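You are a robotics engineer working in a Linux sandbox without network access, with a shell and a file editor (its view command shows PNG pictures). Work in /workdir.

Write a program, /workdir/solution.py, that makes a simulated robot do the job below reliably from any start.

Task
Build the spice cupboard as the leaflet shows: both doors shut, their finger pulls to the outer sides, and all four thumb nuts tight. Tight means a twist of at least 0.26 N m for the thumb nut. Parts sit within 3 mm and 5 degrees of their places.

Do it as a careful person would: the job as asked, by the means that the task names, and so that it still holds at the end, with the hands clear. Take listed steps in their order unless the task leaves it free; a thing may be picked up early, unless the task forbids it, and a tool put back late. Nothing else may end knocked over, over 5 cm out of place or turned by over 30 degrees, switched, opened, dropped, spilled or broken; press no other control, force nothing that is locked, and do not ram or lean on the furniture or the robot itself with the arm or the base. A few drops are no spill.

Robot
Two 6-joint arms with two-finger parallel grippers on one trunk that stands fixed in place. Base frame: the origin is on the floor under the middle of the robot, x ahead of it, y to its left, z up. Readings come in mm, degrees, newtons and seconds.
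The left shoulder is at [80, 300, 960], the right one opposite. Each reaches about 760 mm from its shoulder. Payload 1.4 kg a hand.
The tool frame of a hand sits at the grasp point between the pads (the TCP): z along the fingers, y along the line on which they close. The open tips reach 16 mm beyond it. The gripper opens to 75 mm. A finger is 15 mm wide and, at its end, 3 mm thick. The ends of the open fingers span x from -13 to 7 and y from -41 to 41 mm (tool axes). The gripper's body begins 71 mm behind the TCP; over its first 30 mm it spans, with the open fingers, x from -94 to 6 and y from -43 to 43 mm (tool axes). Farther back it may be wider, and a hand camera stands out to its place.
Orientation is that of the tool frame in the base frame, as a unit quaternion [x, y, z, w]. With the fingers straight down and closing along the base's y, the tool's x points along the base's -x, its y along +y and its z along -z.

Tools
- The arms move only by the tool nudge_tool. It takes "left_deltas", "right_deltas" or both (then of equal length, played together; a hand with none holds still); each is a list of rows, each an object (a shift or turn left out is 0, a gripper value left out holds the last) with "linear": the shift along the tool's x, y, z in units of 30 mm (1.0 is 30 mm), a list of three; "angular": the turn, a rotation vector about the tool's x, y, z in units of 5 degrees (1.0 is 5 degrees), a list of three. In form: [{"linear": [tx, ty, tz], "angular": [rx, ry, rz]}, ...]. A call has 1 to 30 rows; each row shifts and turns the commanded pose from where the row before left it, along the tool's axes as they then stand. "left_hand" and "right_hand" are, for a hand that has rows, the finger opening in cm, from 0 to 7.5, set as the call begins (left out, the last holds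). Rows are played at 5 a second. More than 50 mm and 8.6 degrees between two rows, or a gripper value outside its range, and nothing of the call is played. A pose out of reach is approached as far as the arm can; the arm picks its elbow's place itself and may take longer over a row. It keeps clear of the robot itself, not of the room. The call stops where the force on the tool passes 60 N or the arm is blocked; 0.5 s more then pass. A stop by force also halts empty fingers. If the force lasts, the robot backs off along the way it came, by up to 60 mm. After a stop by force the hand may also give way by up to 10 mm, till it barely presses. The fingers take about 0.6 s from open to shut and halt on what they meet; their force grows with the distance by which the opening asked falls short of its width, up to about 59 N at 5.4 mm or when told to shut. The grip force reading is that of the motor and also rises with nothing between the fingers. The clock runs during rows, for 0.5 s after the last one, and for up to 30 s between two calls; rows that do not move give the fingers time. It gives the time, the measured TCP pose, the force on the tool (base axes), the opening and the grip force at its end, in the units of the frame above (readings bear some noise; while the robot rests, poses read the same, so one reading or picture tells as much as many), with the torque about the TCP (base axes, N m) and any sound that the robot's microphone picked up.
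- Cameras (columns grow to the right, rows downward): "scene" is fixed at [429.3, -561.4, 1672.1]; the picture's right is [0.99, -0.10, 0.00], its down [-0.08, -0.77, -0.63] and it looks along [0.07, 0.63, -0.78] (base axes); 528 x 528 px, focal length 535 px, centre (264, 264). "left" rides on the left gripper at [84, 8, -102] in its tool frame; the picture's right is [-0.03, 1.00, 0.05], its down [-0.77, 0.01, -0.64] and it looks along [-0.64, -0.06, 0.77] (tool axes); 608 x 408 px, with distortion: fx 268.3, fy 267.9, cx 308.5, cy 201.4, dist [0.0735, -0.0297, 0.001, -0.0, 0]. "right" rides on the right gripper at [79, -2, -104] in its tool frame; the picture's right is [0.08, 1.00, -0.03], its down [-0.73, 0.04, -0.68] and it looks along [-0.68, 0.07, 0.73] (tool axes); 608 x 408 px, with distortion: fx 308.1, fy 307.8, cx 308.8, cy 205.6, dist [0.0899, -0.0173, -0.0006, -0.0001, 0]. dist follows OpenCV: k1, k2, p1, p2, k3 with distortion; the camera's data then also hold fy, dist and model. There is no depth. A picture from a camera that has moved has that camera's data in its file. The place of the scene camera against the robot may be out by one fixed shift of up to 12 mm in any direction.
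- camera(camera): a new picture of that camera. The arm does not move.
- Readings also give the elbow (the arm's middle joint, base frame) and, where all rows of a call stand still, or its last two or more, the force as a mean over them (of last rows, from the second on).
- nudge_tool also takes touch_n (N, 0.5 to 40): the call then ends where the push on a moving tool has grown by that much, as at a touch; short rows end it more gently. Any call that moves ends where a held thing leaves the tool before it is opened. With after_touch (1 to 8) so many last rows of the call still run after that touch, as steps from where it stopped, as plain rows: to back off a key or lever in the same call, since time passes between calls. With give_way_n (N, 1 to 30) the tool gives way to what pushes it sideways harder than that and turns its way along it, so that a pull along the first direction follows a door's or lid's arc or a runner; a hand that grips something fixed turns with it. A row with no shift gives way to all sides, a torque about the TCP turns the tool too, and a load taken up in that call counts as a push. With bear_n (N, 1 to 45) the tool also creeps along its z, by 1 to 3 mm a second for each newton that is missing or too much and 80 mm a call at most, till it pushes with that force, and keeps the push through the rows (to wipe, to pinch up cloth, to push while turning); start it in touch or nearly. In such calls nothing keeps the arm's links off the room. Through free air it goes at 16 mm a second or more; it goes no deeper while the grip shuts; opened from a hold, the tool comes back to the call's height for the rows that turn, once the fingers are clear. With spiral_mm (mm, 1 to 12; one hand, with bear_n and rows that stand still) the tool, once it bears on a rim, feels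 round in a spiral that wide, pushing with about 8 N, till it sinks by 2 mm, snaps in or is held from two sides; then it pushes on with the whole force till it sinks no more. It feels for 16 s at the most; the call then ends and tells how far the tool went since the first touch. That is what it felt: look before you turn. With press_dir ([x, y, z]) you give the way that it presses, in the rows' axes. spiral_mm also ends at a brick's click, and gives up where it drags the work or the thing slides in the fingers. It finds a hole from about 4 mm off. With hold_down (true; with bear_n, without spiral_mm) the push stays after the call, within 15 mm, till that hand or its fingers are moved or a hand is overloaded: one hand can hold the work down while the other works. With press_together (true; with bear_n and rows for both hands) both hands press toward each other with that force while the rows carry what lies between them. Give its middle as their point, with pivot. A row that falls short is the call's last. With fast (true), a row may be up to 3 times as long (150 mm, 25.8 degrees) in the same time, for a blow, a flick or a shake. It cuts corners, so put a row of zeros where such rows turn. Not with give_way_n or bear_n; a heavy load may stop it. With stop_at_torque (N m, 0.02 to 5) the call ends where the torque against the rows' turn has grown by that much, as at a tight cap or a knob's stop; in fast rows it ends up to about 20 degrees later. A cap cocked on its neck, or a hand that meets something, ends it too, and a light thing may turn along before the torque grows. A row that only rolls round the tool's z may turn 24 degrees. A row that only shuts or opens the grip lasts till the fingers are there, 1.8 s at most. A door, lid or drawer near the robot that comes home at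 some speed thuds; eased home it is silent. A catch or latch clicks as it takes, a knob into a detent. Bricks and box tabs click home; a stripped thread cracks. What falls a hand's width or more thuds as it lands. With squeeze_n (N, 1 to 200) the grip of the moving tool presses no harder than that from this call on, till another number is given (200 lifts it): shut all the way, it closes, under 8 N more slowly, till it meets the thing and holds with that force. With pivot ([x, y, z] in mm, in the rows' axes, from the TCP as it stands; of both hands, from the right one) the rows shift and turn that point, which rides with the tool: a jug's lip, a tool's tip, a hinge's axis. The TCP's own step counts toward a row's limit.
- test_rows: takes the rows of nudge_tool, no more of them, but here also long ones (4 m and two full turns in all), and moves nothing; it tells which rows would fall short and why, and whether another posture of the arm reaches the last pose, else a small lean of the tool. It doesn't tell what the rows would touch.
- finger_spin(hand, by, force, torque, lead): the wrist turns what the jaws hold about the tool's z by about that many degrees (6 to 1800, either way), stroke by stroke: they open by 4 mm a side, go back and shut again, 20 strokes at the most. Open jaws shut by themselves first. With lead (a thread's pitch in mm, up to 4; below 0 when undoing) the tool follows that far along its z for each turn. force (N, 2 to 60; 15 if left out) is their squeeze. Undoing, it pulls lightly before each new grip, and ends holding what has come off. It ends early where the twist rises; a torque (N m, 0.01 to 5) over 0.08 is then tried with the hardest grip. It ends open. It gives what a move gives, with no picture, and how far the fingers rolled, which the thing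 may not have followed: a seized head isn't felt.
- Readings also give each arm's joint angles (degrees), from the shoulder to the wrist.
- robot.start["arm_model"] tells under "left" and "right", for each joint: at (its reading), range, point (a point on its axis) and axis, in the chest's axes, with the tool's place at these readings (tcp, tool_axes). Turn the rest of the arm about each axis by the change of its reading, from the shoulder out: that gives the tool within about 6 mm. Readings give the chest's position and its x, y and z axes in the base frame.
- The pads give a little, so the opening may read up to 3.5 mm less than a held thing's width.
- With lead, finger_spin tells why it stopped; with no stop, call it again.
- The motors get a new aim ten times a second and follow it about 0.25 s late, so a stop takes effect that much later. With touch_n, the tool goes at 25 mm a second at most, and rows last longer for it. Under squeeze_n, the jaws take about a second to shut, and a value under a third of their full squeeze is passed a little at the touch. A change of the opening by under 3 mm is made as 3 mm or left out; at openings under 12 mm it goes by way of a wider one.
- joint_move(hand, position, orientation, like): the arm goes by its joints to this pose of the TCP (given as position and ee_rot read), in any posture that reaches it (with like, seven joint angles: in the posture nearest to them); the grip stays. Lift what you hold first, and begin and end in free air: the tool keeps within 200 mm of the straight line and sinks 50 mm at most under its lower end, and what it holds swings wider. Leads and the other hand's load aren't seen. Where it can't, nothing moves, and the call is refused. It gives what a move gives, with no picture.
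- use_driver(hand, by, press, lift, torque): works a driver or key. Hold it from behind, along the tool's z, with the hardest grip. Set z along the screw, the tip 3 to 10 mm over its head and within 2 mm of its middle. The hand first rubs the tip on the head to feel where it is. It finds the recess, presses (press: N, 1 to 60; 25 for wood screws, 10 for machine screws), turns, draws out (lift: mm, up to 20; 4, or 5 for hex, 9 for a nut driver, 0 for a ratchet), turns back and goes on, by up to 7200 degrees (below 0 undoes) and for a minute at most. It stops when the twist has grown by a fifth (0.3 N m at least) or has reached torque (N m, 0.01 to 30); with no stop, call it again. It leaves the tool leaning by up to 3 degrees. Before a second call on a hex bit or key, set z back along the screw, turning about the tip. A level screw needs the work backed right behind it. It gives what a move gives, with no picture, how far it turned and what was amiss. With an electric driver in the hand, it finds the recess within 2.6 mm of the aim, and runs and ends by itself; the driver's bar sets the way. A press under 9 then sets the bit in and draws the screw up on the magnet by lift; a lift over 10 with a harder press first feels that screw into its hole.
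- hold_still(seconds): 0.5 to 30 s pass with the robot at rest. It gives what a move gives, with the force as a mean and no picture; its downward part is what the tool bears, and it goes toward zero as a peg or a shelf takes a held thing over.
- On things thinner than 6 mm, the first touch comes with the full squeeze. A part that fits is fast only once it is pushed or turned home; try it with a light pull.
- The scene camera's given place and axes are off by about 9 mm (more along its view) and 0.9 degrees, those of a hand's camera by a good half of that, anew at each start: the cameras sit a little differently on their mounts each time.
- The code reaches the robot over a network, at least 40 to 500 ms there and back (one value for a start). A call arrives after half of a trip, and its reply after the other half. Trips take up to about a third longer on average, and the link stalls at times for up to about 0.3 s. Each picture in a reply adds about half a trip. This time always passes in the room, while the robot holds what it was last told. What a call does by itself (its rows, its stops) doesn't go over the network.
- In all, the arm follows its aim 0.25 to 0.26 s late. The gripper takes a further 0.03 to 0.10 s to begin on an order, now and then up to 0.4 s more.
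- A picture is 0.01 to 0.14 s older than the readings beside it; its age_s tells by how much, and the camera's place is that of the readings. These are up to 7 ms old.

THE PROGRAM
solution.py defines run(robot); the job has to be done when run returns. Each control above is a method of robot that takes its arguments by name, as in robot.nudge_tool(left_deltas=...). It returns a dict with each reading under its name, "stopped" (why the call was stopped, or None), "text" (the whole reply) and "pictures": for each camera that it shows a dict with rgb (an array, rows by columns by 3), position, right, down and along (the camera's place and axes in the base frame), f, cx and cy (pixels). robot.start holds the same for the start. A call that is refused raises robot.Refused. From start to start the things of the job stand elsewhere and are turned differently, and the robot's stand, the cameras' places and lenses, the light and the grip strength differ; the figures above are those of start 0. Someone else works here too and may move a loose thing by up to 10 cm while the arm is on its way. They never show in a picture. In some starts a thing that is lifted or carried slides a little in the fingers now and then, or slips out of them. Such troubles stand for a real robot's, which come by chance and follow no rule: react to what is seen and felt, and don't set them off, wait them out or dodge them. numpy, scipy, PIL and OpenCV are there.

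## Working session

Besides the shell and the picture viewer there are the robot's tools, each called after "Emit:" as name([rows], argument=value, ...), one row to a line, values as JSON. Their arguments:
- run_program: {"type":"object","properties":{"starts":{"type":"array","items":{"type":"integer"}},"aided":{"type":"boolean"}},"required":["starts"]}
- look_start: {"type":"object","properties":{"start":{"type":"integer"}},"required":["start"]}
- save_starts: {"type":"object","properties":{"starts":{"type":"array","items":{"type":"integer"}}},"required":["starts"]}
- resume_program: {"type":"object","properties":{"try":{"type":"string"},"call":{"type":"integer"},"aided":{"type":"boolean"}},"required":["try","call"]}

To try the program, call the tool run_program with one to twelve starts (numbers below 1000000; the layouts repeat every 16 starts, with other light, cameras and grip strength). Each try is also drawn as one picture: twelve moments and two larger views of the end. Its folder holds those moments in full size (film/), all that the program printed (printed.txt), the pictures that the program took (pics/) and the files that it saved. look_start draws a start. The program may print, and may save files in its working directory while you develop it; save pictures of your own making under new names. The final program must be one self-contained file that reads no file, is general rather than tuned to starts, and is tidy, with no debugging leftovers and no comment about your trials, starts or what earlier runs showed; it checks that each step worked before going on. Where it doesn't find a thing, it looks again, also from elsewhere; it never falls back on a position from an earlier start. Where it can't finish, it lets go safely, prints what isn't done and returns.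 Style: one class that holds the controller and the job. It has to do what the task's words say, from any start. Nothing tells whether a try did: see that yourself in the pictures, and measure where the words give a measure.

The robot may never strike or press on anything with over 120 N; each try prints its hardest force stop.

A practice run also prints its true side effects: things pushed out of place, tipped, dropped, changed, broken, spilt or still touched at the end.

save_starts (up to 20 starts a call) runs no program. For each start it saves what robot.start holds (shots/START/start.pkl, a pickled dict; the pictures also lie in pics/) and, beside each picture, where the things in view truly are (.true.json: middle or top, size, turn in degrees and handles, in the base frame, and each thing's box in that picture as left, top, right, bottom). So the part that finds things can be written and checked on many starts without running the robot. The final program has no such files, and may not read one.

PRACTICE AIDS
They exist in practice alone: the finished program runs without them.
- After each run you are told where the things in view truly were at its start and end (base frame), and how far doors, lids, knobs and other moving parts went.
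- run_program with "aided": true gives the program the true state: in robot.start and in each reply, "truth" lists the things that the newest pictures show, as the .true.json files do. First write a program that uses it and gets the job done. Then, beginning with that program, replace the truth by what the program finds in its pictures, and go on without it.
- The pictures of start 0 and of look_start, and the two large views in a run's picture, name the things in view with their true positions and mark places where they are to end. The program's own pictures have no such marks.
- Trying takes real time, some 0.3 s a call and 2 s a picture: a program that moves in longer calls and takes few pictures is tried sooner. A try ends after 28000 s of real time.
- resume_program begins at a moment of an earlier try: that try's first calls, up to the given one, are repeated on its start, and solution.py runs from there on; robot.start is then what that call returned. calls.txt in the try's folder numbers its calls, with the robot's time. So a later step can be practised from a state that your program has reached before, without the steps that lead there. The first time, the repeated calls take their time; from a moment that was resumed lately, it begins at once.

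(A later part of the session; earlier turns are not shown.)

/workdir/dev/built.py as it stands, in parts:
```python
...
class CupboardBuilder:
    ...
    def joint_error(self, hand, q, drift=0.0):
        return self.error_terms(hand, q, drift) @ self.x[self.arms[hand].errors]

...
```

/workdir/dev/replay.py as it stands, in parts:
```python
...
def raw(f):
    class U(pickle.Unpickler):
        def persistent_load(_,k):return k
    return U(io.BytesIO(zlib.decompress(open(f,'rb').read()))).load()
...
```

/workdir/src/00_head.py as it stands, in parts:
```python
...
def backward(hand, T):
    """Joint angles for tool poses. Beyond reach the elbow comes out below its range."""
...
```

```bash
cd /workdir && cat src/30_motion.py src/40_plan.py
```

```text
    # ------------------------------------------------------------ keeping clear

    def reach(self, hand, tools):
        """True joint angles for tool poses, and how far they are inside their ranges."""
        q = backward(hand, tools)
        return q, self.room(hand, q)

    def room(self, hand, q):
        room = np.array(joint_room(q) + 3 * DEG)
        near = room > 0
        room[near] = np.minimum(room[near], joint_room(q[near] - self.joint_error(hand, q[near]) * (1, 1, 0, 1, 1, 1)))
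        return room

    def within_reach(self, hand, tool):
        """Joint angles for this pose, or for the nearest one toward the shoulder."""
        back = unit((shoulder(hand) - carry(tool, [(-CRANK, 0, -HAND)])[0]) * (1, 1, 0))
        q, room = self.reach(hand, shift(*np.outer(back, np.arange(0, 150, 3))) @ tool)
        return q[np.argmax(np.minimum(room, -2 * DEG) - np.arange(len(room)) * 0.4 * DEG)]

    def blocks(self, body, pose=None):
        return [block(b * self.size_of(body), self.where(body) if pose is None else pose) for b in body.shape.bulk]

    def obstacles(self, *but):
        """All that stands still, as convex blocks."""
        found = [block(box((0, 1500), 1500, (-60, 0)), self.where("bench"))] + self.unseen
        found += [block(b, np.eye(4)) for b in TRUNK]
        for body in self.bodies + self.racks:
            if not any(body is b for b in but) and not any(body is arm.load for arm in self.arms.values()):
                found += self.blocks(body)
        return found

    def other_arm(self, hand):
        """The other arm with its load, as it stands and as it is about to stand."""
        other = self.arms[OTHER[hand]]
        found = self.blocks(other.load) if other.load else []
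        for q in [self.joints(OTHER[hand]), *other.ahead]:
            found += self.arm_blocks(OTHER[hand], q, other.opening)
        return found

    def hand_beads(self, hand, opening):
        finger = FINGER_BEADS + (0, opening / 2, 0, 0)
        camera = np.c_[carry(self.lens_pose(hand), CAMERA_BEADS[:, :3]), CAMERA_BEADS[:, 3]]
        return np.r_[finger, finger * (1, -1, 1, 1), HAND_BEADS, camera]

    def body_beads(self, body):
        return np.concatenate([beads(b * self.scale, 0.0, 14.0) for b in body.shape.bulk])

    @staticmethod
    def gap(balls, poses, obstacles, most=25.0):
        """For each pose of a set of balls, their least distance from the obstacles."""
        least = np.full(len(poses), most)
        for first in range(0, len(poses), 400):
            T = poses[first:first + 400].astype(np.float32)
            points = T[:, :3, :3] @ balls[:, :3].T.astype(np.float32) + T[:, :3, 3:]
            low, high, extra = points.min(2), points.max(2), most + balls[:, 3].max()
            for planes, tips in obstacles:
                start, end = tips.min(0) - extra, tips.max(0) + extra
                rows = np.flatnonzero(((high > start) & (low < end)).all(1) & (least[first:first + 400] > -15))
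                if len(rows):
                    near = points[rows]
                    i, j = np.nonzero(((near > start[:, None]) & (near < end[:, None])).all(1))
                    np.minimum.at(least, first + rows[i], -depth_in(planes[None], near[i, :, j]) - balls[j, 3])
        return least

    def clearance(self, hand, q, opening, obstacles, load=None, most=25.0):
        """For each row of joint angles, how far the arm and its load stay from the obstacles."""
        frames = links(hand, q)
        least = self.gap(self.hand_beads(hand, opening), frames[6], obstacles, most)
        for j, balls in ARM_BEADS:
            least = np.minimum(least, self.gap(balls, frames[j], obstacles, most))
        own = [block(b, np.eye(4)) for j, b in ARM_BOXES]
        least = np.minimum(least, self.gap(self.hand_beads(hand, opening), inverse(frames[1]) @ frames[6], own[:1], most))
        if load:
            poses = frames[6] @ inverse(self.where(hand)) @ self.where(load)
            balls = self.body_beads(load)
            least = np.minimum(least, self.gap(balls, poses, obstacles, most))
            for (j, _), limb in zip(ARM_BOXES, own):
                least = np.minimum(least, self.gap(balls[::3], inverse(frames[j]) @ poses, [limb], most))
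        return least

    def route(self, hand, goal, opening):
        """Joint waypoints that lead clear of everything to the goal, from two random trees; None if there are none."""
        ends, load = np.array([self.joints(hand), goal]), self.arms[hand].load
        obstacles = self.obstacles() + self.other_arm(hand)
        tight = np.minimum(self.clearance(hand, ends, opening, obstacles, load), 17) - 3

        def advance(a, b):
            """The end of the free stretch from a toward b."""
            path = np.linspace(a, b, 2 + int(effort(a, b) / 12))
            for first in range(1, len(path), 16):
                q = path[first:first + 16]
                wanted = np.minimum(17, (tight + 0.08 * effort(q[:, None], ends)).min(1))
                shut = np.flatnonzero(self.clearance(hand, q, opening, obstacles, load, 17.0).clip(-15) < wanted)
                if len(shut):
                    return path[max(0, first + shut[0] - 2)]
            return b

        def grow(tree, target):
            chain = tree[np.argmin(effort(np.array([c[-1] for c in tree]), target))]
            q = advance(chain[-1], target)
            if q is target or effort(q, chain[-1]) > 5:
                tree.append(chain + [q])
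            return q is target

        trees = [[q] for q in ends[:, None].tolist()]
        if grow(trees[0], ends[1]):
            return [goal]
        for k in range(500):
            end, wide = k % 2, min(1.0, 0.2 + k / 100)
            if k % 6 < 2:
                target = backward(hand, shift(*self.rng.uniform((-70, -50, 30), (20, 50, 160))) @ forward(hand, ends[end]))
            else:
                target = ends[end] + self.rng.uniform(0, 0.8, 2) @ (np.array([ends[1 - end], UPRIGHT]) - ends[end])
                target += wide * self.rng.normal(0, (20, 20, 25, 30, 25, 35)) * DEG
            grow(trees[end], np.clip(target, JOINT_LOW + JOINT_SPARE, JOINT_HIGH - JOINT_SPARE))
            if grow(trees[1 - end], np.array(trees[end][-1][-1])):
                way = np.array(trees[0][-1] + trees[1][-1][-2::-1])
                for shares in self.rng.uniform(-0.3, 1.3, (25, 2, 1)).clip(0, 1):
                    legs = np.sort(self.rng.choice(len(way) - 1, 2, replace=False))
                    a, b = way[legs] + shares * (way[legs + 1] - way[legs])
                    if advance(a, b) is b:
                        way = np.r_[way[:legs[0] + 1], [a, b], way[legs[1] + 1:]]
                return way[1:][effort(way[1:], way[:-1]) > 0.01]
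        return None

    # ------------------------------------------------------------ moving

    def drive(self, hand, path, stride=40.0, opening=None, rest=0, tremble=0.0, shake=False, **options):
        """Follows true joint angles. A tremble on the way and a fading shake at the end undo the joints' friction."""
        arm = self.arms[hand]
        poses, last = [arm.command], backward(hand, arm.command)
        aims = self.as_read(hand, np.maximum(np.reshape(path, (-1, 6)), JOINT_LOW - JOINT_SPARE))
        aims += tremble * np.outer((-1) ** np.arange(len(aims), 0, -1), SHAKE[0])
        for aim in np.clip(aims, JOINT_LOW - JOINT_SPARE * (1, 1, 1.4, 0.9, 1, 0.7), JOINT_HIGH + 0.7 * JOINT_SPARE):
            for n in itertools.count(1):
                T = np.r_[poses[-1:], forward(hand, np.linspace(last, aim, n + 1)[1:])]
                steps = inverse(T[:-1]) @ T[1:]
                turned = Rotation.from_matrix(steps[:, :3, :3]).magnitude().max()
                if np.linalg.norm(steps[:, :3, 3], axis=1).max() < stride and turned < 8.3 * DEG or n > 200:
                    break
            poses += list(T[1:])
            last = aim
        poses += list(forward(hand, last + SHAKE)) if shake else poses[-1:] * rest
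        if opening is not None:
            options[hand + "_hand"] = float(np.clip(opening, 0, 75)) / 10
        for first in range(0, len(poses) - 1, 30):
            part = poses[first:first + 31]
            steps = [six_of(inverse(a) @ b) for a, b in zip(part, part[1:])]
            rows = [{"linear": (s[:3] / 30).tolist(), "angular": (s[3:] / (5 * DEG)).tolist()} for s in steps]
            self.read(self.robot.nudge_tool(**{hand + "_deltas": rows}, **options), hand if shake else None)
            arm.command = part[-1]
            self.check_loads()
            if self.reply["stopped"] or any("out of reach" in key for key in self.reply):
                self.anchor(hand)
                return False
        return True

    def check_loads(self):
        for hand, arm in self.arms.items():
            if arm.load and arm.opening < 0.7:
                part, arm.load = arm.load, None
                self.anchor(hand)
                self.attach(part, "bench", inverse(self.where("bench")) @ self.where(part), np.ones(6))
                self.miss(part, "has slipped out of the fingers")

    def anchor(self, hand, share=1.0):
        """Counts the next move from where the arm has got to."""
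        arm = self.arms[hand]
        arm.command = arm.command @ motion(share * six_of(inverse(arm.command) @ forward(hand, arm.q)))

    def travel(self, hand, goal, opening=None, insist=True):
        """Takes an arm to these joint angles, around whatever is in the way; if need be, the other arm leaves."""
        widest = max(self.arms[hand].opening, opening or 0)
        for _ in range(3):
            self.anchor(hand)
            way = self.route(hand, goal, widest)
            if way is None:
                if not insist:
                    return False
                self.park(OTHER[hand], False)
            elif self.drive(hand, way, opening=opening) or effort(self.joints(hand), goal) < 20:
                self.anchor(hand)
                return True
        raise RuntimeError(f"there is no way for the {hand} arm")

    def glide(self, hand, tools, stride=12.0, **options):
        """Moves the tool in straight lines through these poses."""
        path, T = [], self.where(hand)
        for goal in tools:
            six = six_of(inverse(T) @ goal)
            n = 1 + int(max(np.linalg.norm(six[:3]) / (0.8 * stride), np.linalg.norm(six[3:]) / (6 * DEG)))
            path += [T @ motion(six * (k + 1) / n) for k in range(n)]
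            T = goal
        return self.drive(hand, backward(hand, np.array(path)), max(stride, 12.0), **options)

    def grip(self, hand, opening, rest=1, **options):
        self.drive(hand, [], opening=opening, rest=rest, **options)

    def settle(self, hand, goal, what=None, points=((0, 0, 10),), within=0.6, tries=5):
        """Corrects the arm till these points of the tool, or of what it holds, are at the goal."""
        for left in range(tries, -1, -1):
            T = self.where(what or hand)
            miss = np.linalg.norm((carry(goal, points) - carry(T, points)) * (1, 1, 0.6), axis=1).max()
            if miss < within or not left:
                return miss
            self.glide(hand, [goal @ inverse(T) @ self.where(hand)], shake=True)
            self.anchor(hand, 1.0 if miss > 5 else 0.6)


    # ------------------------------------------------------------ planning

    @staticmethod
    def twins(part):
        """The turns that leave a part the same."""
        n = SYMMETRY.get(part.kind, 1)
        return turn(2, np.arange(n) * 2 * np.pi / n)

    def grasps(self, part):
        """All ways to hold a part, and which pairs of them let the left hand pass it to the right."""
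        if part.kind not in self.holds:
            twins = self.twins(part)
            holds = HOLDS[part.kind] * len(twins)
            g = self.holds[part.kind] = Record(**{key: np.array([h[key] for h in holds]) for key in holds[0]})
            g.foot = twins.repeat(len(holds) // len(twins), 0) @ self.sized(g.foot)
            g.tools, g.width, g.depth = g.foot @ g.rest, g.width * self.scale, g.depth * self.scale
            g.pairs = self.passable(part, "left", g.tools, g.width)
        return self.holds[part.kind]

    def strain(self, hand, tools, openings, obstacles, slack=0.0):
        """A cost for each row of tool poses that grows near joint limits and obstacles; infinite beyond."""
        q, room = self.reach(hand, tools)
        room = room.min(1) + slack * DEG
        gap = np.where(room > 0, 5.0, -1.0)
        for k, opening in itertools.product(range(tools.shape[1]), np.unique(openings)):
            rows = np.flatnonzero((gap > 0) & (openings == opening))
            gap[rows] = np.minimum(gap[rows], slack + self.clearance(hand, q[rows, k], opening, obstacles, most=5.0))
        return np.where(gap > 0, (1 - room / (12 * DEG)).clip(0) + 0.8 * (1 - gap / 5) + 0.5 * q[:, 0, 0] ** 4, np.inf)

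    @staticmethod
    def leans(limit):
        return sorted(spread(limit, 6) * DEG, key=abs)

    def leaning(self, part, k, lean):
        """For grasps with leaning fingers: the tool's pose, its opening, and how much of the edge it gets."""
        g, side = self.grasps(part), np.copysign(1, lean)
        near = 6 * max(0, 1 - abs(lean) / (45 * DEG))
        opening = g.width[k] * np.cos(lean) + g.depth[k] * abs(np.sin(lean)) + near + 6
        slanted = shift(side * g.width[k] / 2, 0, 0) @ turn(1, lean) @ shift(side * (near - opening / 2), 0, 0)
        return (self.where(part) @ g.foot[k] @ slanted @ g.rest[k], opening,
                g.depth[k] * np.cos(lean) - g.width[k] * abs(np.sin(lean)))

    def picks(self, hand, part, wanted):
        """For each wanted grasp: the cost of taking the part with it, and how far the fingers must lean."""
        g, obstacles = self.grasps(part), self.obstacles(part.kind == "track" and part)
        cost, leans = np.full(len(wanted), np.inf), np.zeros(len(wanted))
        for lean in self.leans(g.leans.max()):
            rows = np.flatnonzero(wanted & (cost > 12 * lean ** 2) & (np.abs(np.clip(lean, *g.leans.T * DEG) - lean) < DEG))
            tools, openings, bite = self.leaning(part, rows, lean)
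            tools = shift(0, 0, min(2.0, 7 * abs(lean))) @ tools
            way = np.stack([tools, tools @ shift(0, 0, -20), tools @ shift(0, 0, -45), shift(0, 0, 26) @ tools], 1)
            new = self.strain(hand, way, openings, obstacles) + 12 * lean ** 2 + 15 / bite - 15 / g.depth[rows]
            better = new < cost[rows]
            cost[rows[better]], leans[rows[better]] = new[better], lean
        return cost, leans

    def raised(self, part, place, height, lean=0.0):
        """The part's pose so far over its place, leaning about the edge that is then the lowest."""
        edge = self.sized(shift(part.shape.bounds[int(lean > 0), 0], 0, 0))
        centred = shift(-edge[0, 3] * (1 - np.cos(lean)) * (part.kind != "shelf"), 0, height)
        return self.where(self.base) @ self.sized(place) @ centred @ edge @ turn(1, lean) @ inverse(edge)

    def placings(self, hand, part, place, tools, widths, slack=0.0):
        """For each grasp: the cost of fitting the part with it, the lean, and the height of letting go."""
        fit = FITS[part.kind]
        entry = (fit.entry - place[2, 3]) * self.scale
        heights = np.r_[entry + 8, np.linspace(entry - 8, 0, 2 + int(entry / 14))]
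        cost, leans, ends = np.full(len(tools), np.inf), np.zeros(len(tools)), np.zeros(len(tools))
        obstacles = self.obstacles(part)
        stations = shift(0, (0, -DOOR_AJAR)[:1 + (part.kind == "door")], 0)
        for lean in self.leans(fit.lean):
            rows, worst = np.flatnonzero(cost > abs(lean) * fit.lean_cost), np.zeros(len(cost))
            for height in heights[:2 if lean and "plank" in part.kind else None]:
                way = self.raised(part, place, height, lean) @ stations @ tools[rows, None]
                worst[rows] = np.maximum(worst[rows], self.strain(hand, way, widths[rows] + 7, obstacles, slack))
                rows = rows[worst[rows] < np.inf]
                if height < entry and height <= fit.slide * self.scale + 0.5:
                    new = worst[rows] + abs(lean) * fit.lean_cost + height / 25 + (height / 70) ** 2
                    better = new < cost[rows]
                    cost[rows[better]], leans[rows[better]], ends[rows[better]] = new[better], lean, height
        return cost, leans, ends

    def prospects(self, part, place):
        """For each hand and grasp, the cost of getting the part to its place, passing it on where that helps."""
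        g, onward = self.grasps(part), {}
        for hand in SIDE:
            cost = np.full(len(g.cost), np.inf)
            cost[g.fits] = self.placings(hand, part, place, g.tools[g.fits], g.width[g.fits])[0]
            onward[hand] = g.cost + np.resize(cost.reshape(len(self.twins(part)), -1).min(0), len(cost))
        for hand, pairs in 3 * [("left", g.pairs), ("right", g.pairs.T)]:
            onward[hand] = np.minimum(onward[hand], np.where(pairs, onward[OTHER[hand]], np.inf).min(1) + PASS_COST + g.cost / 2)
        return onward

    def best_pick(self, parts, onward):
        options = []
        for hand, part in itertools.product(SIDE, parts):
            picking, leans = self.picks(hand, part, onward[hand] < np.inf)
            x, y, _ = self.middle(part)
            total = picking + onward[hand] + abs(y) / 1000 - x / 50 * (part.kind == "long plank")
            options.append(Record(cost=total.min(), hand=hand, part=part, k=total.argmin(), lean=leans[total.argmin()]))
        return min(options, key=lambda option: option.cost)

    def best_fit(self, hand, place):
        """How a hand best fits its load, held as it is."""
        part, twins = self.arms[hand].load, self.twins(self.arms[hand].load)
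        cost, leans, ends = self.placings(hand, part, place, twins @ self.held(hand), np.full(len(twins), self.arms[hand].opening), 1.5)
        k = cost.argmin()
        return Record(cost=cost[k], twin=twins[k], lean=leans[k], end=ends[k])

    def held(self, hand):
        """The tool's pose as seen from its load."""
        return inverse(self.where(self.arms[hand].load)) @ self.where(hand)

    def meeting_poses(self, part, count):
        """Poses of a part in the free air between the arms."""
        x, y, z, yaw, axis, tilt = self.rng.uniform((300, -110, 960, -np.pi, -np.pi, 0), (470, 110, 1140, np.pi, np.pi, 1.5), (count, 6)).T
        return shift(x, y, z) @ turn(2, axis) @ turn(1, tilt) @ turn(2, yaw) @ self.sized(shift(*-part.shape.middle))

    def passable(self, part, giver, tools, widths):
        """For each of the giver's grasps, those with which the other hand can take the part over."""
        g, poses = self.holds[part.kind], self.meeting_poses(part, 1500)
        able = [np.array([joint_room(backward(hand, poses @ tool)) > 10 * DEG for tool in choice], np.float32)
                for hand, choice in ((giver, tools), (OTHER[giver], g.tools))]
        good = able[0] @ able[1].T > 3
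        for width in np.unique(g.width):
            balls = self.hand_beads(OTHER[giver], width + 12)
            good &= (g.width != width) | (self.gap(balls, g.tools, self.blocks(part, np.eye(4)), 1.0) > 0)
            for row, tool, own in zip(good, tools, widths):
                k = np.flatnonzero(row & (g.width == width))
                row[k] = self.gap(balls, inverse(tool) @ g.tools[k], self.hand_blocks(giver, np.eye(4), own + 10), 6.0) > 5
        return good

    def meeting(self, giver, k):
        """The giver's joint angles for passing its load into this grasp, or None."""
        taker, part = OTHER[giver], self.arms[giver].load
        g, poses, obstacles = self.grasps(part), self.meeting_poses(part, 12000), self.obstacles()
        backs = shift(0, 0, (0, -25, -60))
        giving, room = self.reach(giver, poses[:, None] @ self.held(giver) @ backs)
        taking, other_room = self.reach(taker, poses[:, None] @ g.tools[k] @ backs)
        room = np.minimum(room, other_room).min(1)
        cost = effort(giving[:, 0], self.joints(giver)) / 1500 - room.clip(None, 16 * DEG) / (8 * DEG) - poses[:, 2, 2]
        opening = self.arms[giver].opening + 10
        for i in sorted(np.flatnonzero(room > 2 * DEG), key=cost.item)[:60]:
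            if (self.clearance(giver, giving[i], opening, obstacles, part).min() > 15
                    and self.clearance(taker, taking[i], g.width[k] + 12, obstacles).min() > 15
                    and self.clearance(taker, taking[i], g.width[k] + 12, self.arm_blocks(giver, giving[i, 0], opening)).min() > 3):
                return giving[i, 0]
        return None
```

```bash
cd /workdir && cat dev/hooks.py dev/off.py dev/ed.py dev/fake.py sm.py sv.py t36.py t37.py par.sh; python sm.py 018
```

```text
"""dev harness: logging, checkpoints, snapshots"""
import sys;sys.path.insert(0,'/workdir/dev')
from off import *
import traceback,zlib
class Link:
    def __init__(s,robot,n=0):s.r,s.n,s.start,s.Refused=robot,n,robot.start,robot.Refused;s.truth=None
    def __getattr__(s,name):
        def call(**k):
            s.n+=1;r=getattr(s.r,name)(**k)
            if r.get('truth'):s.truth=r['truth']
            if name!='camera':
                ex=[l for l in r['text'].split('\n') if l and not l.startswith(('left_','right_','time_s','chest','left joints','right joints','truth'))]
                if ex or r['stopped']:print('  !',s.n,r['stopped'],ex)
            return r
        return call
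class Dev(CupboardBuilder):
    def say(s,*a):print('[%d %.0fs cpu%.0f]'%(s.robot.n,s.reply['time_s'],time.process_time()),*a)
    def accept(s,fit):
        g=super().accept(fit);s.__dict__.setdefault('fits',[]).append('%.2f/%d%s'%(fit.quality,fit.extent,'' if g else 'X'));return g
    def look(s,camera,focus=None):
        s.fits=[];g=super().look(camera,focus);s.say('look',camera,focus.kind if focus else '',*s.fits)
        s.dump(f's{s.robot.n:04d}.pkl',1);return g
    def note(s,k,a,b,T):s.say('locate',k,'%.2f/%.2f'%(a,b),T[:3,3].round())
    def report(s,hand,part,place,tag=''):
        s.say('REPORT',tag,part.kind,six_of(inverse(s.where(s.base)@s.sized(place))@s.where(part))/[1,1,1,DEG,DEG,DEG],'F',s.reply[hand+'_ft_force'],'open',s.arms[hand].opening)
    def settle(s,hand,goal,what=None,points=((0,0,10),),within=.6,tries=5):
        s.trace=[];s.aim=(goal,what or hand,points);m=super().settle(hand,goal,what,points,within,tries);s.say('settle',*s.trace,'-> %.2f'%m);s.aim=None;return m
    def glide(s,*a,**k):
        if getattr(s,'aim',None):g,w,p=s.aim;s.trace.append((carry(s.where(w),p)-carry(g,p)).mean(0).round(1))
        return super().glide(*a,**k)
    def watch(s,hand,part,points):
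        def sd():T=s.offset_terms(part,points);return np.sqrt(np.diag(T@s.P@T.T))[:3]
        def at():return carry(inverse(s.where(s.base))@s.where(part),points)
        a,p=sd(),at();g=super().watch(hand,part,points);s.say('watch',a,sd(),'moved',*(at()-p)[:2]);return g
    def dump(s,name,nv):
        def slim(v):return Record(**{**vars(v),'rgb':cv2.imencode('.png',v.rgb.astype(np.uint8))[1],'distance':None,'colours':None})
        d={k:v for k,v in vars(s).items() if k!='robot'}
        d['views']=[slim(v) for v in s.views[-nv:]];d['lenses']={k:slim(v) for k,v in s.lenses.items()} if nv>1 else {}
        d['reply']={k:v for k,v in s.reply.items() if k!='pictures'};d['n']=s.robot.n;d['truth']=s.robot.truth
        class P(pickle.Pickler):
            def persistent_id(_,o):return IDS.get(id(o))
        import io;b=io.BytesIO();P(b).dump(d);open(name,'wb').write(zlib.compress(b.getvalue(),1))
    def checkpoint(s,tag,nv=2):s.dump(f'c{s.robot.n:04d}.pkl',nv);s.say('CHECKPOINT',tag)
    def truth(s,name):
        return [(t['centre'],t.get('yaw'),t.get('tilt')) for t in s.robot.truth or [] if KIND.get(t['name'],t['name'])==name]
IDS={id(v):k for k,v in SHAPES.items()}
def load(name,robot=None,cls=None):
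    import io
    class U(pickle.Unpickler):
        def persistent_load(_,k):return SHAPES[k]
    d=U(io.BytesIO(zlib.decompress(open(name,'rb').read()))).load()
    c=object.__new__(cls or Dev);vars(c).update(d);c.robot=Link(robot or Record(start=None,Refused=KeyError),d['n']);c.robot.truth=vars(c).pop('truth')
    def fat(v):
        G=v.given;w=c.prepare(v.camera,dict(rgb=cv2.imdecode(v.rgb,1),f=v.focal[0],fy=v.focal[1],cx=v.centre[0]+.5,cy=v.centre[1]+.5,dist=v.lens,position=G[:3,3],right=G[:3,0],down=G[:3,1],along=G[:3,2]));w.arms=v.arms;return w
    c.views=[fat(v) for v in c.views];c.lenses={k:fat(v) for k,v in c.lenses.items()}
    return c
def harness(robot,job,*resume):
    out=sys.stdout;sys.stdout=open('log.txt','w',buffering=1)
    if robot.start['time_s']>1:
        cs=[load(glob.glob('/workdir/runs/'+r.replace('_','_start').replace(':','*/c')+'.pkl')[0],robot) for r in resume]
        d=[abs(c.reply['time_s']-robot.start['time_s'])+sum(np.abs(np.subtract(c.reply[h+'_position'],robot.start[h+'_position'])).sum() for h in SIDE) for c in cs]
        c=cs[np.argmin(d)];del cs;print('RESUME',resume[np.argmin(d)],min(d));c.read(robot.start)
    else:c=Dev(Link(robot))
    try:job(c)
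    except Exception:traceback.print_exc(file=sys.stdout);c.checkpoint('crash')
    c.say('END');sys.stdout=out
import os;os.environ.setdefault('OPENBLAS_NUM_THREADS','1')
import glob,pickle,time,sys,types
import numpy as np,cv2
cv2.setNumThreads(1)
np.set_printoptions(precision=2,suppress=True,linewidth=200)
_s=''.join(open(f).read() for f in sorted(glob.glob('/workdir/src/*.py')))
if not os.path.exists('/workdir/dev/built.py') or open('/workdir/dev/built.py').read()!=_s:
    open(f'/workdir/dev/built{os.getpid()}','w').write(_s);os.replace(f'/workdir/dev/built{os.getpid()}','/workdir/dev/built.py')
sys.path.insert(0,'/workdir/dev');sys.dont_write_bytecode=True
import built
from built import *
KIND={'short plank':'short plank','long plank':'long plank','double track':'track','notched shelf':'shelf','cabinet top':'top','sliding door':'door','corner post':'post','hanging rail':'rail','thumb nut':'nut'}
def draw(c,view,bodies=None,z=2,crop=None,gamma=1):
    im=cv2.resize(255*(view.rgb/255)**gamma,None,fx=z,fy=z,interpolation=cv2.INTER_CUBIC).clip(0,255).astype(np.uint8)
    sh=c.visible(view,bodies or c.bodies) if bodies!=[] else None
    if sh:
        e=c.outline(view,sh);off=c.measure(view,e,.8)[0]
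        for p,s,o in zip(e.pixels,e.span,off):
            a,b=[tuple(int(v) for v in ((p+k*s*.45+.5)*z-.5)*16) for k in(-1,1)]
            cv2.line(im,a,b,(0,255,0) if abs(o)<.8 else (255,0,0),1,cv2.LINE_AA,4)
    if view.camera!='scene':im=np.ascontiguousarray(im[::-1,::-1])
    if crop:x,y,w=crop;im=im[int(max(0,y-w//2)*z):int((y+w//2)*z),int(max(0,x-w//2)*z):int((x+w//2)*z)]
    return im
def save(ims,name='/workdir/v/a.png',nc=2):
    h=max(i.shape[0] for i in ims);w=max(i.shape[1] for i in ims);nc=min(nc,len(ims))
    W=np.zeros((h*((len(ims)+nc-1)//nc),w*nc,3),np.uint8)
    for k,i in enumerate(ims):W[k//nc*h:k//nc*h+i.shape[0],k%nc*w:k%nc*w+i.shape[1]]=i
    cv2.imwrite(name,W[...,::-1])
def survey(n):
    run=glob.glob(f'/workdir/runs/00[89]_start{48+n}')[0]
    return pickle.load(open(run+'/start.pkl','rb')),[pickle.load(open(f,'rb')) for f in sorted(glob.glob(f'{run}/p0*.pkl'))]
import glob
def sub(a,b,count=1):
    hits=[(p,open(p).read()) for p in sorted(glob.glob('/workdir/src/*.py'))]
    n=sum(s.count(a) for p,s in hits)
    assert n==count,(n,a)
    for p,s in hits:
        if a in s:open(p,'w').write(s.replace(a,b))
def put(name,text):
    """replace a method (text may be empty)"""
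    import re
    for p in sorted(glob.glob('/workdir/src/*.py')):
        s=open(p).read();m=re.search(r'(    @\w+\n)?    def %s\(.*?(?=\n    def |\n    @|\n    # ---|\n\ndef |\Z)'%name,s,re.S)
        if m:
            open(p,'w').write(s[:m.start()]+(text.strip('\n')+'\n'+s[m.end():] if text else s[m.end()+1:]));return
    raise KeyError(name)
"""kinematic stand-in for the robot, to catch slips in the code before a run"""
from hooks import *
class Fake:
    Refused=KeyError;start=None
    def __init__(s,c):
        s.c=c;s.t=0;s.T={h:forward(h,a.q) for h,a in c.arms.items()};s.g={h:a.opening for h,a in c.arms.items()};s.w=10;s.tq=0
        for h,a in c.arms.items():a.command=s.T[h]
    def nudge_tool(s,**k):
        r={'text':'','stopped':None};s.tq=(s.tq+.1)%1
        for h,sd in SIDE.items():
            for row in k.get(h+'_deltas',[]):
                assert np.linalg.norm(row['linear'])*30<50 and np.linalg.norm(row['angular'])*5<8.6,row
                s.T[h]=s.T[h]@motion(np.r_[np.array(row['linear'])*30,np.array(row['angular'])*5*DEG]);s.t+=.2
            if h+'_hand' in k:s.g[h]=k[h+'_hand']*10 or s.w
            q=backward(h,s.T[h])/DEG
            r.update({h+'_joint angles':[-sd*q[0],q[1],0,q[2],q[3],90+sd*q[4],sd*q[5]],h+'_position':s.T[h][:3,3].copy(),h+'_ee_rot':Rotation.from_matrix(s.T[h][:3,:3]).as_quat(),h+'_opening':s.g[h],h+'_ft_force':[0,0,0],h+'_ft_torque':[0,0,s.tq]})
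        s.t+=.7;r['time_s']=s.t;return r
def faked(c):
    f=Fake(c);c.robot=Link(f);c.dump=lambda *a:0;c.looks=0
    def look(*a):c.looks+=1;return True
    c.look=look;take=c.take
    def t(hand,part,k,*a):f.w=c.grasps(part).width[k]-.7;return take(hand,part,k,*a)
    c.take=t
    for v in c.views:v.place=np.eye(4)
    return c
"""one line a step"""
import sys,glob,re
for a in sys.argv[1:]:
  for d in sorted(glob.glob('runs/'+(a.replace('_','_start') if '_' in a else a+'_')+'*')):
    o=[]
    for l in open(d+'/log.txt'):
        w=l.split()
        if l.startswith('  !'):
            if w[2]!='None':o.append('!'+w[1]+':'+w[2])
            continue
        if 'Error' in l and not l.startswith(' '):o.append('\n   '+l.strip()[:90]);continue
        if len(w)<4 or not l.startswith('['):continue
        n=w[0][1:];t=w[3]
        if t=='STEP':o.append('| %s%s@%s'%(w[4],w[5][:3],n))
        elif t=='PLAN':o.append(w[-4][0]+('%+.0f'%float(w[-1]) if float(w[-1]) else ''))
        elif t=='PASS':o.append('>')
        elif t=='TROUBLE':o.append('{%s %s}'%(n,' '.join(w[4:]).replace('the ','')[:34]))
        elif t=='REPORT' and w[4]=='ENTRY':o.append('e%.0f'%float(w[6]))
        elif t=='MISFIT':o.append('m%.1f'%float(w[-1]))
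        elif t=='NOTE':o.append('<'+' '.join(w[4:])+'>')
        elif t=='TRUTH':
            m=re.search(r'\[([^\[\]]*)\]\)',l)
            if not m:o.append('T?')
            else:
                v=[round(float(x)) for x in m.group(1).split(',')]
                if max(map(abs,v))>3:o.append('T'+str(v).replace(' ',''))
        elif t=='END':o.append('END '+' '.join(w[:3]))
    print(d[5:],*o)
"""sv.py RUN id[:x:y:w] ... : overlays of snapshots"""
import sys;sys.path.insert(0,'dev')
from hooks import *
ims=[];run=None;raw=False
for a in sys.argv[1:]:
    if a=='raw':raw=not raw;continue
    if '_' in a:run=a.replace('_','_start') if 'start' not in a else a;continue
    n,*crop=map(int,a.split(':'));c=load(glob.glob(f'runs/{run}*/s{n:04d}.pkl')[0]);v=c.views[-1]
    im=np.ascontiguousarray(draw(c,v,[] if raw else c.bodies+c.racks+(c.arms[v.camera].fingers if v.camera in SIDE else []),z=480/crop[2] if crop else 1,crop=crop,gamma=.8))
    cv2.putText(im,f'{run} {n} {v.camera}',(4,14),0,.45,(255,255,0));ims.append(im)
save(ims,nc=3 if len(ims)!=4 else 2)
import sys;sys.path.insert(0,'dev')
from replay import *
ims=[]
for a in sys.argv[1:]:
    run,n=a.split(':');d=raw(f'runs/{run.replace("_","_start")}/s{int(n):04d}.pkl');v=d['views'][-1];im=cv2.imdecode(v.rgb,1)
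    im=np.ascontiguousarray((255*(im/255)**.7).astype(np.uint8)[::-1,::-1]);cv2.putText(im,a,(4,14),0,.5,(255,255,0));ims.append(im)
save(ims,nc=3)
import sys;sys.path.insert(0,'dev')
from fake import *
from t24 import world
for n in map(int,sys.argv[1:]):
    c=faked(world(n));c.strays=[];c.target=.5;t=time.process_time();log=[];c.say=lambda *a:log.append(a)
    for a in c.arms.values():a.firm=False
    try:
        for i,(kind,place) in enumerate(STEPS):c.step(kind,place)
    except RuntimeError as e:print('FAIL',i,kind,e)
    print(n,'cpu %.0f sim %.0f calls %d looks %d'%(time.process_time()-t,c.reply['time_s'],c.robot.n,c.looks),[str(a[1]) for a in log if a[0]=='TROUBLE'],sum(a[0]=='PASS' for a in log),[(a[1][0],a[2],round(a[3])) for a in log if a[0]=='SCREW'],flush=True)
s=$1;shift
(python $s "$@" 0 1 2 3 4 5 6 7 > v/o1 2>&1 &  python $s "$@" 8 9 10 11 12 13 14 15 > v/o2 2>&1; wait); cat v/o1 v/o2
018_start65 | 0pos@39 l e6 m0.4 | 1pos@72 r e6 m0.5 | 2pos@109 r e2 e4 m1.4 | 3pos@169 r e8 m0.3 | 4lon@199 l > > e8 m0.6 | 5sho@265 l > > e5 m1.4 | 6sho@330 l e7 m1.0 | 7tra@363 l+6 e2 e6 m7.0 | 8she@414 l+12 e6 m1.0 | 9lon@452 l > e-6 e-2 e-2 e-2 e-3 e-3 e6 minf T[-2,0,-76] | 10sho@621 l > e9 m0.6 | 11sho@666 l e6 m1.6 | 12doo@698 l > > e7 m4.7 | 13doo@765 l e6 m1.3 | 14top@805 r+30 e10 m1.3 | 15rai@851 l-18 > e2 e7 m2.0 | 16nut@923 l e6 m3.2 !1051:stopped !1060:stopped | 17nut@1092 r e9 m3.1 !1204:stopped !1221:stopped !1230:stopped T? | 18nut@1255 r e12 m0.3 !1352:stopped T[105,-5,-2] | 19nut@1373 r e2 e7 m0.5 !1467:stopped T? END [1493 3812s cpu194]
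018_start69 | 0pos@39 l e8 m0.8 | 1pos@71 l e6 m2.3 T[0,-1,4] | 2pos@114 l e9 m0.5 | 3pos@151 r e6 m0.7 | 4lon@186 l e8 m1.2 | 5sho@220 l > e7 m62.8 | 6sho@270 l e12 m63.7 T[2,-61,-26] | 7tra@317 l > > e10 m6.3 T[0,-1,7] | 8she@386 l+6 e7 m1.8 | 9lon@420 l e6 m5.1 | 10sho@461 l > e12 m1.9 | 11sho@513 l > > e9 m0.9 | 12doo@570 l e-1 e-2 e-1 e-0 e-1 e-1 e0 e-1 {712 door does not go in} e-0 e-0 e-1 e-1 e-0 e1 e7 m7.8 T[-90,-22,-82] | 13doo@829 l e2 e1 e2 e2 e2 e1 e1 e1 {972 door does not go in} e2 e1 e1 e2 e10 m1.1 | 14top@1046 l-12 e8 m1.1 T[0,-1,-4] | 15rai@1083 l e10 m2.2 | 16nut@1120 l e6 m3.8 !1231:stopped T? | 17nut@1253 r e7 m4.3 !1400:stopped !1426:stopped T? | 18nut@1450 l e2 e2 e10 m1.6 !1568:stopped !1573:stopped !1579:stopped T? | 19nut@1599 r e10 m1.6 T? END [1724 4777s cpu208]
018_start75 | 0pos@39 l e7 m0.4 | 1pos@75 l e5 m0.6 | 2pos@112 l e10 m0.6 | 3pos@148 r e6 m0.2 | 4lon@190 l > e5 m0.9 | 5sho@249 l e10 m1.9 | 6sho@284 l !305:stopped e-1 e-2 e-11 e-6 e-11 e5 m48.7 T[25,98,-53] | 7tra@410 l-6 e9 m10.3 | 8she@448 l-6 e9 m1.4 | 9lon@483 l > > e8 m2.9 | 10sho@546 l e10 m0.8 | 11sho@581 l e8 m0.9 | 12doo@612 l e8 m13.4 T[4,7,-1] | 13doo@651 l e1 e1 e5 m24.3 T[-71,-22,-77] | 14top@722 r e7 m2.0 | 15rai@768 l-30 e8 m2.5 | 16nut@813 l e2 e2 e8 m2.9 T? | 17nut@985 r e8 m3.6 !1179:stopped T? | 18nut@1225 l e8 m0.3 T? | 19nut@1337 r e8 m1.1 !1400:stopped !1462:stopped T? END [1477 3817s cpu171]
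018_start76 | 0pos@39 l e7 m0.5 | 1pos@76 l e7 m0.6 | 2pos@118 l e2 e8 m0.8 | 3pos@166 r e6 m0.5 | 4lon@212 l e7 m1.5 | 5sho@252 l > e7 m0.7 | 6sho@299 l > e5 m1.0 | 7tra@350 l e6 m4.0 | 8she@390 l e8 m0.9 | 9lon@423 l e9 m1.4 | 10sho@461 l > e4 m0.7 | 11sho@511 l > > e9 m0.7 | 12doo@569 l > > e8 m1.4 | 13doo@637 l e8 m4.5 | 14top@669 l-12 e8 m2.4 | 15rai@712 l e12 m2.0 | 16nut@756 l e7 m4.0 !856:stopped !862:stopped !868:stopped !948:stopped 
   RuntimeError: a nut does not get tight END [1056 2722s cpu141]
018_start77 | 0pos@39 l e7 m1.0 | 1pos@68 r e10 m0.5 | 2pos@98 l e8 m0.5 | 3pos@137 r e9 m0.6 | 4lon@169 l e7 m0.9 | 5sho@204 l > e8 m0.7 | 6sho@247 l > e7 m0.8 | 7tra@296 l e3 e2 e-0 e8 m1.1 | 8she@377 r-6 e7 m1.0 | 9lon@408 l e8 m0.5 | 10sho@443 l > e-0 e9 m0.5 | 11sho@503 l > e5 m0.8 | 12doo@549 l > > e6 m2.1 | 13doo@618 l e5 m3.0 | 14top@656 r e9 m1.5 | 15rai@700 l+6 e8 m2.1 | 16nut@743 l e8 m3.2 !867:stopped !872:stopped 
   RuntimeError: a nut does not get tight END [1072 2493s cpu140]
018_start78 | 0pos@39 l e7 m1.7 | 1pos@81 l e10 m0.3 | 2pos@119 l e9 m0.3 | 3pos@152 l e9 m0.5 | 4lon@195 l e11 m1.0 | 5sho@233 l e5 m0.6 | 6sho@272 l e8 m2.4 | 7tra@308 l e2 e2 e2 e7 m1.6 | 8she@396 l {408 shelf did not come between fingers} l-6 {426 shelf did not come between fingers} !441:stopped !442:stopped {481 no shelf was found} {527 no shelf was found} 
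   RuntimeError: no shelf was found END [527 1150s cpu103]
```

```bash
cd /workdir && cat lg.sh; awk '/STEP 5 /,/STEP 8 /' runs/018_start69*/log.txt | grep -v "look " | cut -c1-190
```

```text
for d in runs/$1_start*; do echo "$d: $(grep look $d/log.txt | head -20 | tail -17 | awk '{print $NF}' | tr '\n' ' ')"; grep locate $d/log.txt | sed 's/.*locate //; s/full //; s/ \[.*//' | tr '\n' ';'; tail -1 $d/log.txt; grep -E '^  !|Error' $d/log.txt | cut -c1-200; done
[220 504s cpu60] STEP 5 short plank
[220 504s cpu64] PLAN short plank left 5.809845764306297 20 0.0
[224 523s cpu65] settle [ 9.7 -2.8 41.4] [-2.4  1.1 -2.2] -> 0.95
[226 527s cpu65] settle [ 6.7  1.5 31.5] -> 0.58
[227 527s cpu65] settle -> 0.43
[228 529s cpu65] gripped 9.2 10.099958871163992 [-0.17 -0.    0.16 -0.    0.   -0.  ]
[230 531s cpu66] WAY left inf 0.0 0.0 3.3657022962619836
[233 542s cpu66] PASS 226 3.3657022962619836
[236 550s cpu66] settle [  4.9 -36.   17.8] -> 1.30
[238 554s cpu67] settle [  3.4 -26.5  15.6] -> 1.12
[241 561s cpu67] settle [ 1.3 -0.1  0.2] [-1.1  0.6 -0.1] -> 0.40
[242 562s cpu67] gripped 61.6 62.61974500121675 [-0.08 -0.   -0.27 -0.   -0.   -0.  ]
[245 566s cpu67] WAY right 2.3049123957450806 0.0 38.22370329852103 5.418317731756651
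[249 578s cpu67] settle [ 2.9 -4.  45.7] [-1.2  2.2  1. ] -> 0.98
[251 583s cpu68] watch [0.43 0.51 0.23] [0.19 0.25 0.13] moved [-0.15  1.   -0.36] [-0.15  1.55 -0.19]
[251 583s cpu68] CHECKPOINT over
[253 588s cpu69] watch [0.19 0.25 0.13] [0.13 0.14 0.08] moved [ 0.04 -0.35 -0.24] [ 0.04 -0.21 -0.23]
[254 591s cpu69] settle [0.  1.1 2.6] -> 0.95
[259 602s cpu70] settle [-0.8 -0.4 -0.5] [-0.9 -0.4 -3.8] [0.7 0.3 1.2] -> 0.44
[259 602s cpu70] REPORT hover short plank [ -0.12  -0.27 139.39  -0.08  -0.09  -0.01] F [-0.6, -0.1, -0.4] open 61.6
[260 606s cpu70] DEPTH 6.82887620623282
[260 606s cpu70] DEPTH 6.82887620623282
[262 606s cpu70] REPORT ENTRY 0 6.7 short plank [ -1.09  -0.74 128.54  -0.28  -0.08  -0.53] F [0.8, 0.3, 0.4] open 61.6
[263 614s cpu70] HEIGHT 41.013719568881356 38.22370329852103
[263 614s cpu70] HEIGHT 41.013719568881356 38.22370329852103
[263 614s cpu70] HEIGHT 41.013719568881356 38.22370329852103
[263 614s cpu70] REPORT down short plank [-1.11 -1.14 40.81  0.28  0.04 -0.16] F [0.3, -0.5, -0.7] open 61.6
[270 623s cpu71] watch [1.42 2.88 0.16] [0.31 0.29 0.14] moved [-2.19 -3.23 -0.09] [-2.18 -2.1  -0.02]
[270 623s cpu71] REPORT SEAT True short plank [-0.54  2.65 62.63 -0.14 -0.43 -0.24] F [2.6, 1.2, -0.7] open 5.2
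[270 623s cpu71] MISFIT short plank 62.792069529401765
[270 623s cpu71] TRUTH short plank (array([ 0.9 , -0.64, -0.41]), 15.0, 0)
[270 623s cpu71] CHECKPOINT done
[270 623s cpu71] STEP 6 short plank
[270 623s cpu71] PLAN short plank left 5.557188392968972 162 0.0
[274 637s cpu72] settle [-1.  -1.2 35.2] -> 0.69
[276 641s cpu72] settle [-0.6  0.2 31.9] -> 1.44
[278 644s cpu72] settle [1.  1.1 0. ] -> 0.46
[279 646s cpu72] gripped 9.2 10.099958871163992 [-0.33 -0.    0.27 -0.   -0.    0.  ]
[281 648s cpu72] WAY left 3.191452896963395 0.0 50.97008192153169 4.2416173073591334
[286 664s cpu73] settle [-28.5   0.8  43.2] [-8.5 -0.3 14.9] [-8.  -0.3 13.7] -> 10.24
[288 669s cpu74] watch [0.58 0.46 0.3 ] [0.22 0.41 0.12] moved [-2.05  0.09  2.52] [-2.06  0.17  1.91]
[288 669s cpu74] CHECKPOINT over
[290 675s cpu75] watch [0.22 0.41 0.12] [0.18 0.2  0.09] moved [ 0.27 -0.1  -0.16] [ 0.27  0.41 -0.09]
[292 683s cpu75] settle [-8.2 -0.5 19.7] [-7.3 -0.5 19. ] -> 16.94
[298 698s cpu75] settle [17.3 15.3  4.5] [ 17.   13.9 -14.2] [ 16.   12.5 -13.7] [ 13.3  11.  -12.9] -> 17.34
[298 698s cpu75] REPORT hover short plank [  6.75 -14.11 126.84  -1.19  -1.52   0.53] F [2.7, 6.9, 4.6] open 9.2
[299 703s cpu75] DEPTH 5.996820133251816
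[299 703s cpu75] DEPTH 5.996820133251816
[301 703s cpu75] REPORT ENTRY 0 11.8 short plank [  2.8   -2.07 122.67   1.28   2.04   3.01] F [1.5, 7.0, 1.1] open 9.2
[302 709s cpu75] HEIGHT 122.92264984849044 50.97008192153169
[304 722s cpu75] HEIGHT 122.8409588803006 50.97008192153169
[306 735s cpu75] HEIGHT 123.13865907700028 50.97008192153169
[308 748s cpu75] REPORT down short plank [ -8.04  -9.65 117.01  -7.98  -0.2   -6.09] F [2.3, 9.5, 28.7] open 9.6
[315 757s cpu77] watch [2.   0.59 1.3 ] [2.   0.59 1.3 ] moved [ 0.  0. -0.] [ 0.    0.01 -0.01]
[317 762s cpu77] watch [2.   0.59 1.3 ] [2.   0.59 1.3 ] moved [-0.01  0.01  0.01] [-0.01  0.01  0.  ]
[317 762s cpu77] REPORT SEAT True short plank [-1.19  1.87 63.51  0.15 -0.37 -0.26] F [1.8, 0.8, -0.4] open 6.8
[317 762s cpu77] MISFIT short plank 63.65895407874817
[317 762s cpu77] TRUTH short plank (array([  2.01, -61.12, -26.47]), 158.0, 90)
[317 762s cpu77] CHECKPOINT done
[317 762s cpu77] STEP 7 track
[317 762s cpu79] PLAN track left 8.400887728287822 147 0.0
[322 785s cpu80] settle [ 0.3 -2.  41.8] [-2.3  2.1 -1.9] -> 0.32
[324 789s cpu80] settle [ 0.6 -1.9 31.8] -> 0.91
[325 789s cpu80] settle -> 0.81
[326 791s cpu80] gripped 16.0 16.761732339962617 [ 0.26  0.    0.43  0.   -0.   -0.  ]
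[328 792s cpu80] WAY left inf 0.0 0.0 4.959175940584384
[330 797s cpu81] PASS 193 4.959175940584384
[335 813s cpu81] settle [ -8.5 -40.6  15.7] [-1.4  1.6 -1.4] [-1.2  0.4 -1.8] -> 0.24
[337 818s cpu81] settle [-12.7 -22.7  18. ] -> 0.69
[339 821s cpu82] settle [ 2.5  3.  -5.7] -> 0.52
[340 823s cpu82] gripped 16.0 16.761732339962617 [-0.55 -0.   -0.12  0.    0.    0.  ]
[343 827s cpu82] WAY right inf 0.0 0.0 2.614707762776346
[345 828s cpu82] PASS 70 2.614707762776346
[349 842s cpu82] settle [-8.4 17.6 36.1] [-1.5 -2.1  0. ] -> 0.23
[351 846s cpu83] settle [-6.9 12.7 29.1] -> 0.38
[352 846s cpu83] settle -> 0.95
[353 848s cpu83] gripped 16.0 16.761732339962617 [-0.66 -0.    0.71  0.   -0.   -0.  ]
[356 852s cpu83] WAY left 1.57287597728925 -12.0 0.0 4.875406150143039
[360 862s cpu83] settle [-3.  -3.3 42.4] [-0.4  1.6 -2.2] -> 0.57
[362 864s cpu84] watch [0.48 0.5  0.35] [0.25 0.28 0.15] moved [-0.89  2.4   1.27] [-0.35  2.43 -1.74]
[362 864s cpu84] CHECKPOINT over
[364 868s cpu85] watch [0.25 0.28 0.15] [0.43 1.02 0.69] moved [ 0.19  1.26 -4.07] [ 1.96  1.25 -2.3 ]
[365 872s cpu85] settle [-0.5  4.   1.5] -> 1.49
[368 876s cpu85] settle [-0.3  1.1 -1.4] -> 0.39
[368 876s cpu85] REPORT hover track [ -0.06  -0.02 141.23   0.01 -12.03   0.1 ] F [-1.1, -0.9, 0.1] open 16.0
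[369 881s cpu85] DEPTH 3.3942220593483796
[371 894s cpu86] DEPTH 8.482588043705249
[373 894s cpu86] REPORT ENTRY 0 9.7 track [  2.11  -2.67 127.16   0.07 -12.66  -1.34] F [-0.7, 0.3, 0.6] open 16.0
[375 903s cpu86] HEIGHT 1.9319714492838784 0.0
[377 916s cpu86] HEIGHT 2.9429571009861775 0.0
[379 929s cpu86] HEIGHT 1.9375835704673818 0.0
[381 942s cpu86] REPORT down track [  2.54  -2.27   3.18  -0.08 -12.79  -0.35] F [-2.7, 0.7, 7.8] open 16.0
[386 947s cpu86] REPORT SEAT True track [ 0.3  -0.09  5.01 -0.63  0.12  0.04] F [-0.3, 1.1, -0.6] open 24.0
[386 947s cpu86] MISFIT track 6.264761491664811
[386 947s cpu86] TRUTH track (array([ 0.09, -1.33,  6.91]), -76.0, 4)
[386 947s cpu86] CHECKPOINT done
[386 947s cpu86] STEP 8 shelf
```

```bash
cd /workdir && cat dev/replay.py; cat > t39.py <<'E'
"""t39.py RUN_start a b : arm states in snapshots"""
import sys;sys.path.insert(0,'dev')
from replay import *
run=sys.argv[1].replace('_','_start');a,b=map(int,sys.argv[2:4])
for f in sorted(glob.glob(f'runs/{run}*/s0*.pkl')+glob.glob(f'runs/{run}*/s1*.pkl')):
    n=int(f[-8:-4])
    if a<=n<=b:
        d=raw(f);c=object.__new__(Dev);vars(c).update(d)
        for h in sys.argv[4:] or SIDE:
            A=c.arms[h];print(n,d['views'][-1].camera[0],h,'read',A.q/DEG,'cmd-read',(backward(h,A.command)-A.q)/DEG,'err',c.joint_error(h,A.q)/DEG,d['reply'][h+'_ft_force'],A.opening)
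E
python t39.py 018_69 280 310 left
```

```text
from hooks import *
import json,io
def raw(f):
    class U(pickle.Unpickler):
        def persistent_load(_,k):return k
    return U(io.BytesIO(zlib.decompress(open(f,'rb').read()))).load()
def pic(f):return dict(json.load(open(f[:-3]+'json')),rgb=cv2.imread(f)[...,::-1])
def shots(run):
    for f in sorted(glob.glob(f'/workdir/runs/{run}/s*.pkl')):
        d=raw(f);v=d['views'][-1];G=v.given;yield d['n'],d['reply'],v.camera,dict(rgb=cv2.imdecode(v.rgb,1),f=v.focal[0],fy=v.focal[1],cx=v.centre[0]+.5,cy=v.centre[1]+.5,dist=v.lens,position=G[:3,3],right=G[:3,0],down=G[:3,1],along=G[:3,2]),d['truth']
def resurvey(run,quiet=True):
    S=shots(run);st=dict(raw(f'/workdir/runs/{run}/s0001.pkl')['reply'],pictures={h:pic(f'/workdir/runs/{run}/pics/000_{h}.png') for h in SIDE})
    R=Record(start=st,Refused=KeyError);c=Dev(Link(R));c.dump=lambda *a:0
    if quiet:c.say=lambda *a:0
    def look(cam=None,focus=None):
        n,r,cam,p,t=next(S);c.read(r);R.camera=lambda camera:dict(pictures={cam:p},truth=t);c.robot.n=n-1;return Dev.look(c,cam,focus)
    c.look=look;c.travel=c.park=lambda *a:0;c.look_over=lambda h,*a,**k:look();c.survey();return c
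def plain(c):
    for k in('look','travel','park','look_over','say','dump'):vars(c).pop(k,None)
    return c
281 l left read [ 39.86  -0.22 136.52  42.56  -1.   -26.97] cmd-read [-0.03 -0.27 -0.36  0.29 -0.07  0.05] err [-1.85  0.63 -0.24  1.11  1.06  2.37] [-0.8, 0.3, -0.9] 9.2
283 l left read [ 4.86 24.69 64.53 87.5  -1.82  9.37] cmd-read [ 0.01  0.07 -0.04  0.01  0.01  0.01] err [-0.62  1.3  -1.74  1.95  1.49  1.36] [1.5, 1.2, 0.7] 9.2
288 r left read [ 4.78 33.17 58.88 87.5  -2.22  8.96] cmd-read [ 0.   -0.01  0.01  0.02  0.04 -0.  ] err [-0.65  1.45 -2.24  2.33  1.52  1.33] [-2.8, 0.7, 16.0] 9.2
290 r left read [ 4.79 33.17 58.91 87.44 -2.29  8.96] cmd-read [-0.01 -0.01 -0.01  0.08  0.1   0.  ] err [-0.62  1.44 -2.23  2.33  1.53  1.39] [-2.1, -0.2, 15.9] 9.2
293 l left read [ 4.83 34.31 59.87 81.98 -1.63  8.53] cmd-read [-0.04 -0.01  0.01 -0.    0.03  0.06] err [-0.59  1.33 -2.28  2.35  1.73  1.39] [-0.7, 2.2, 26.2] 9.2
294 r left read [ 4.83 34.31 59.87 81.98 -1.63  8.53] cmd-read [-0.04 -0.01  0.01 -0.    0.03  0.06] err [-0.59  1.33 -2.27  2.35  1.73  1.39] [-0.7, 2.2, 26.2] 9.2
300 l left read [ 7.73 29.81 70.31 75.04 -7.58  9.6 ] cmd-read [-0.36  0.07  0.3   1.54 -1.81 -0.21] err [-0.72  1.21 -1.72  1.96  1.61  1.41] [1.5, 7.0, 1.1] 9.2
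301 r left read [ 7.73 29.81 70.31 75.04 -7.58  9.6 ] cmd-read [-0.36  0.07  0.3   1.54 -1.81 -0.21] err [-0.71  1.21 -1.71  1.96  1.6   1.41] [1.5, 7.0, 1.1] 9.2
```

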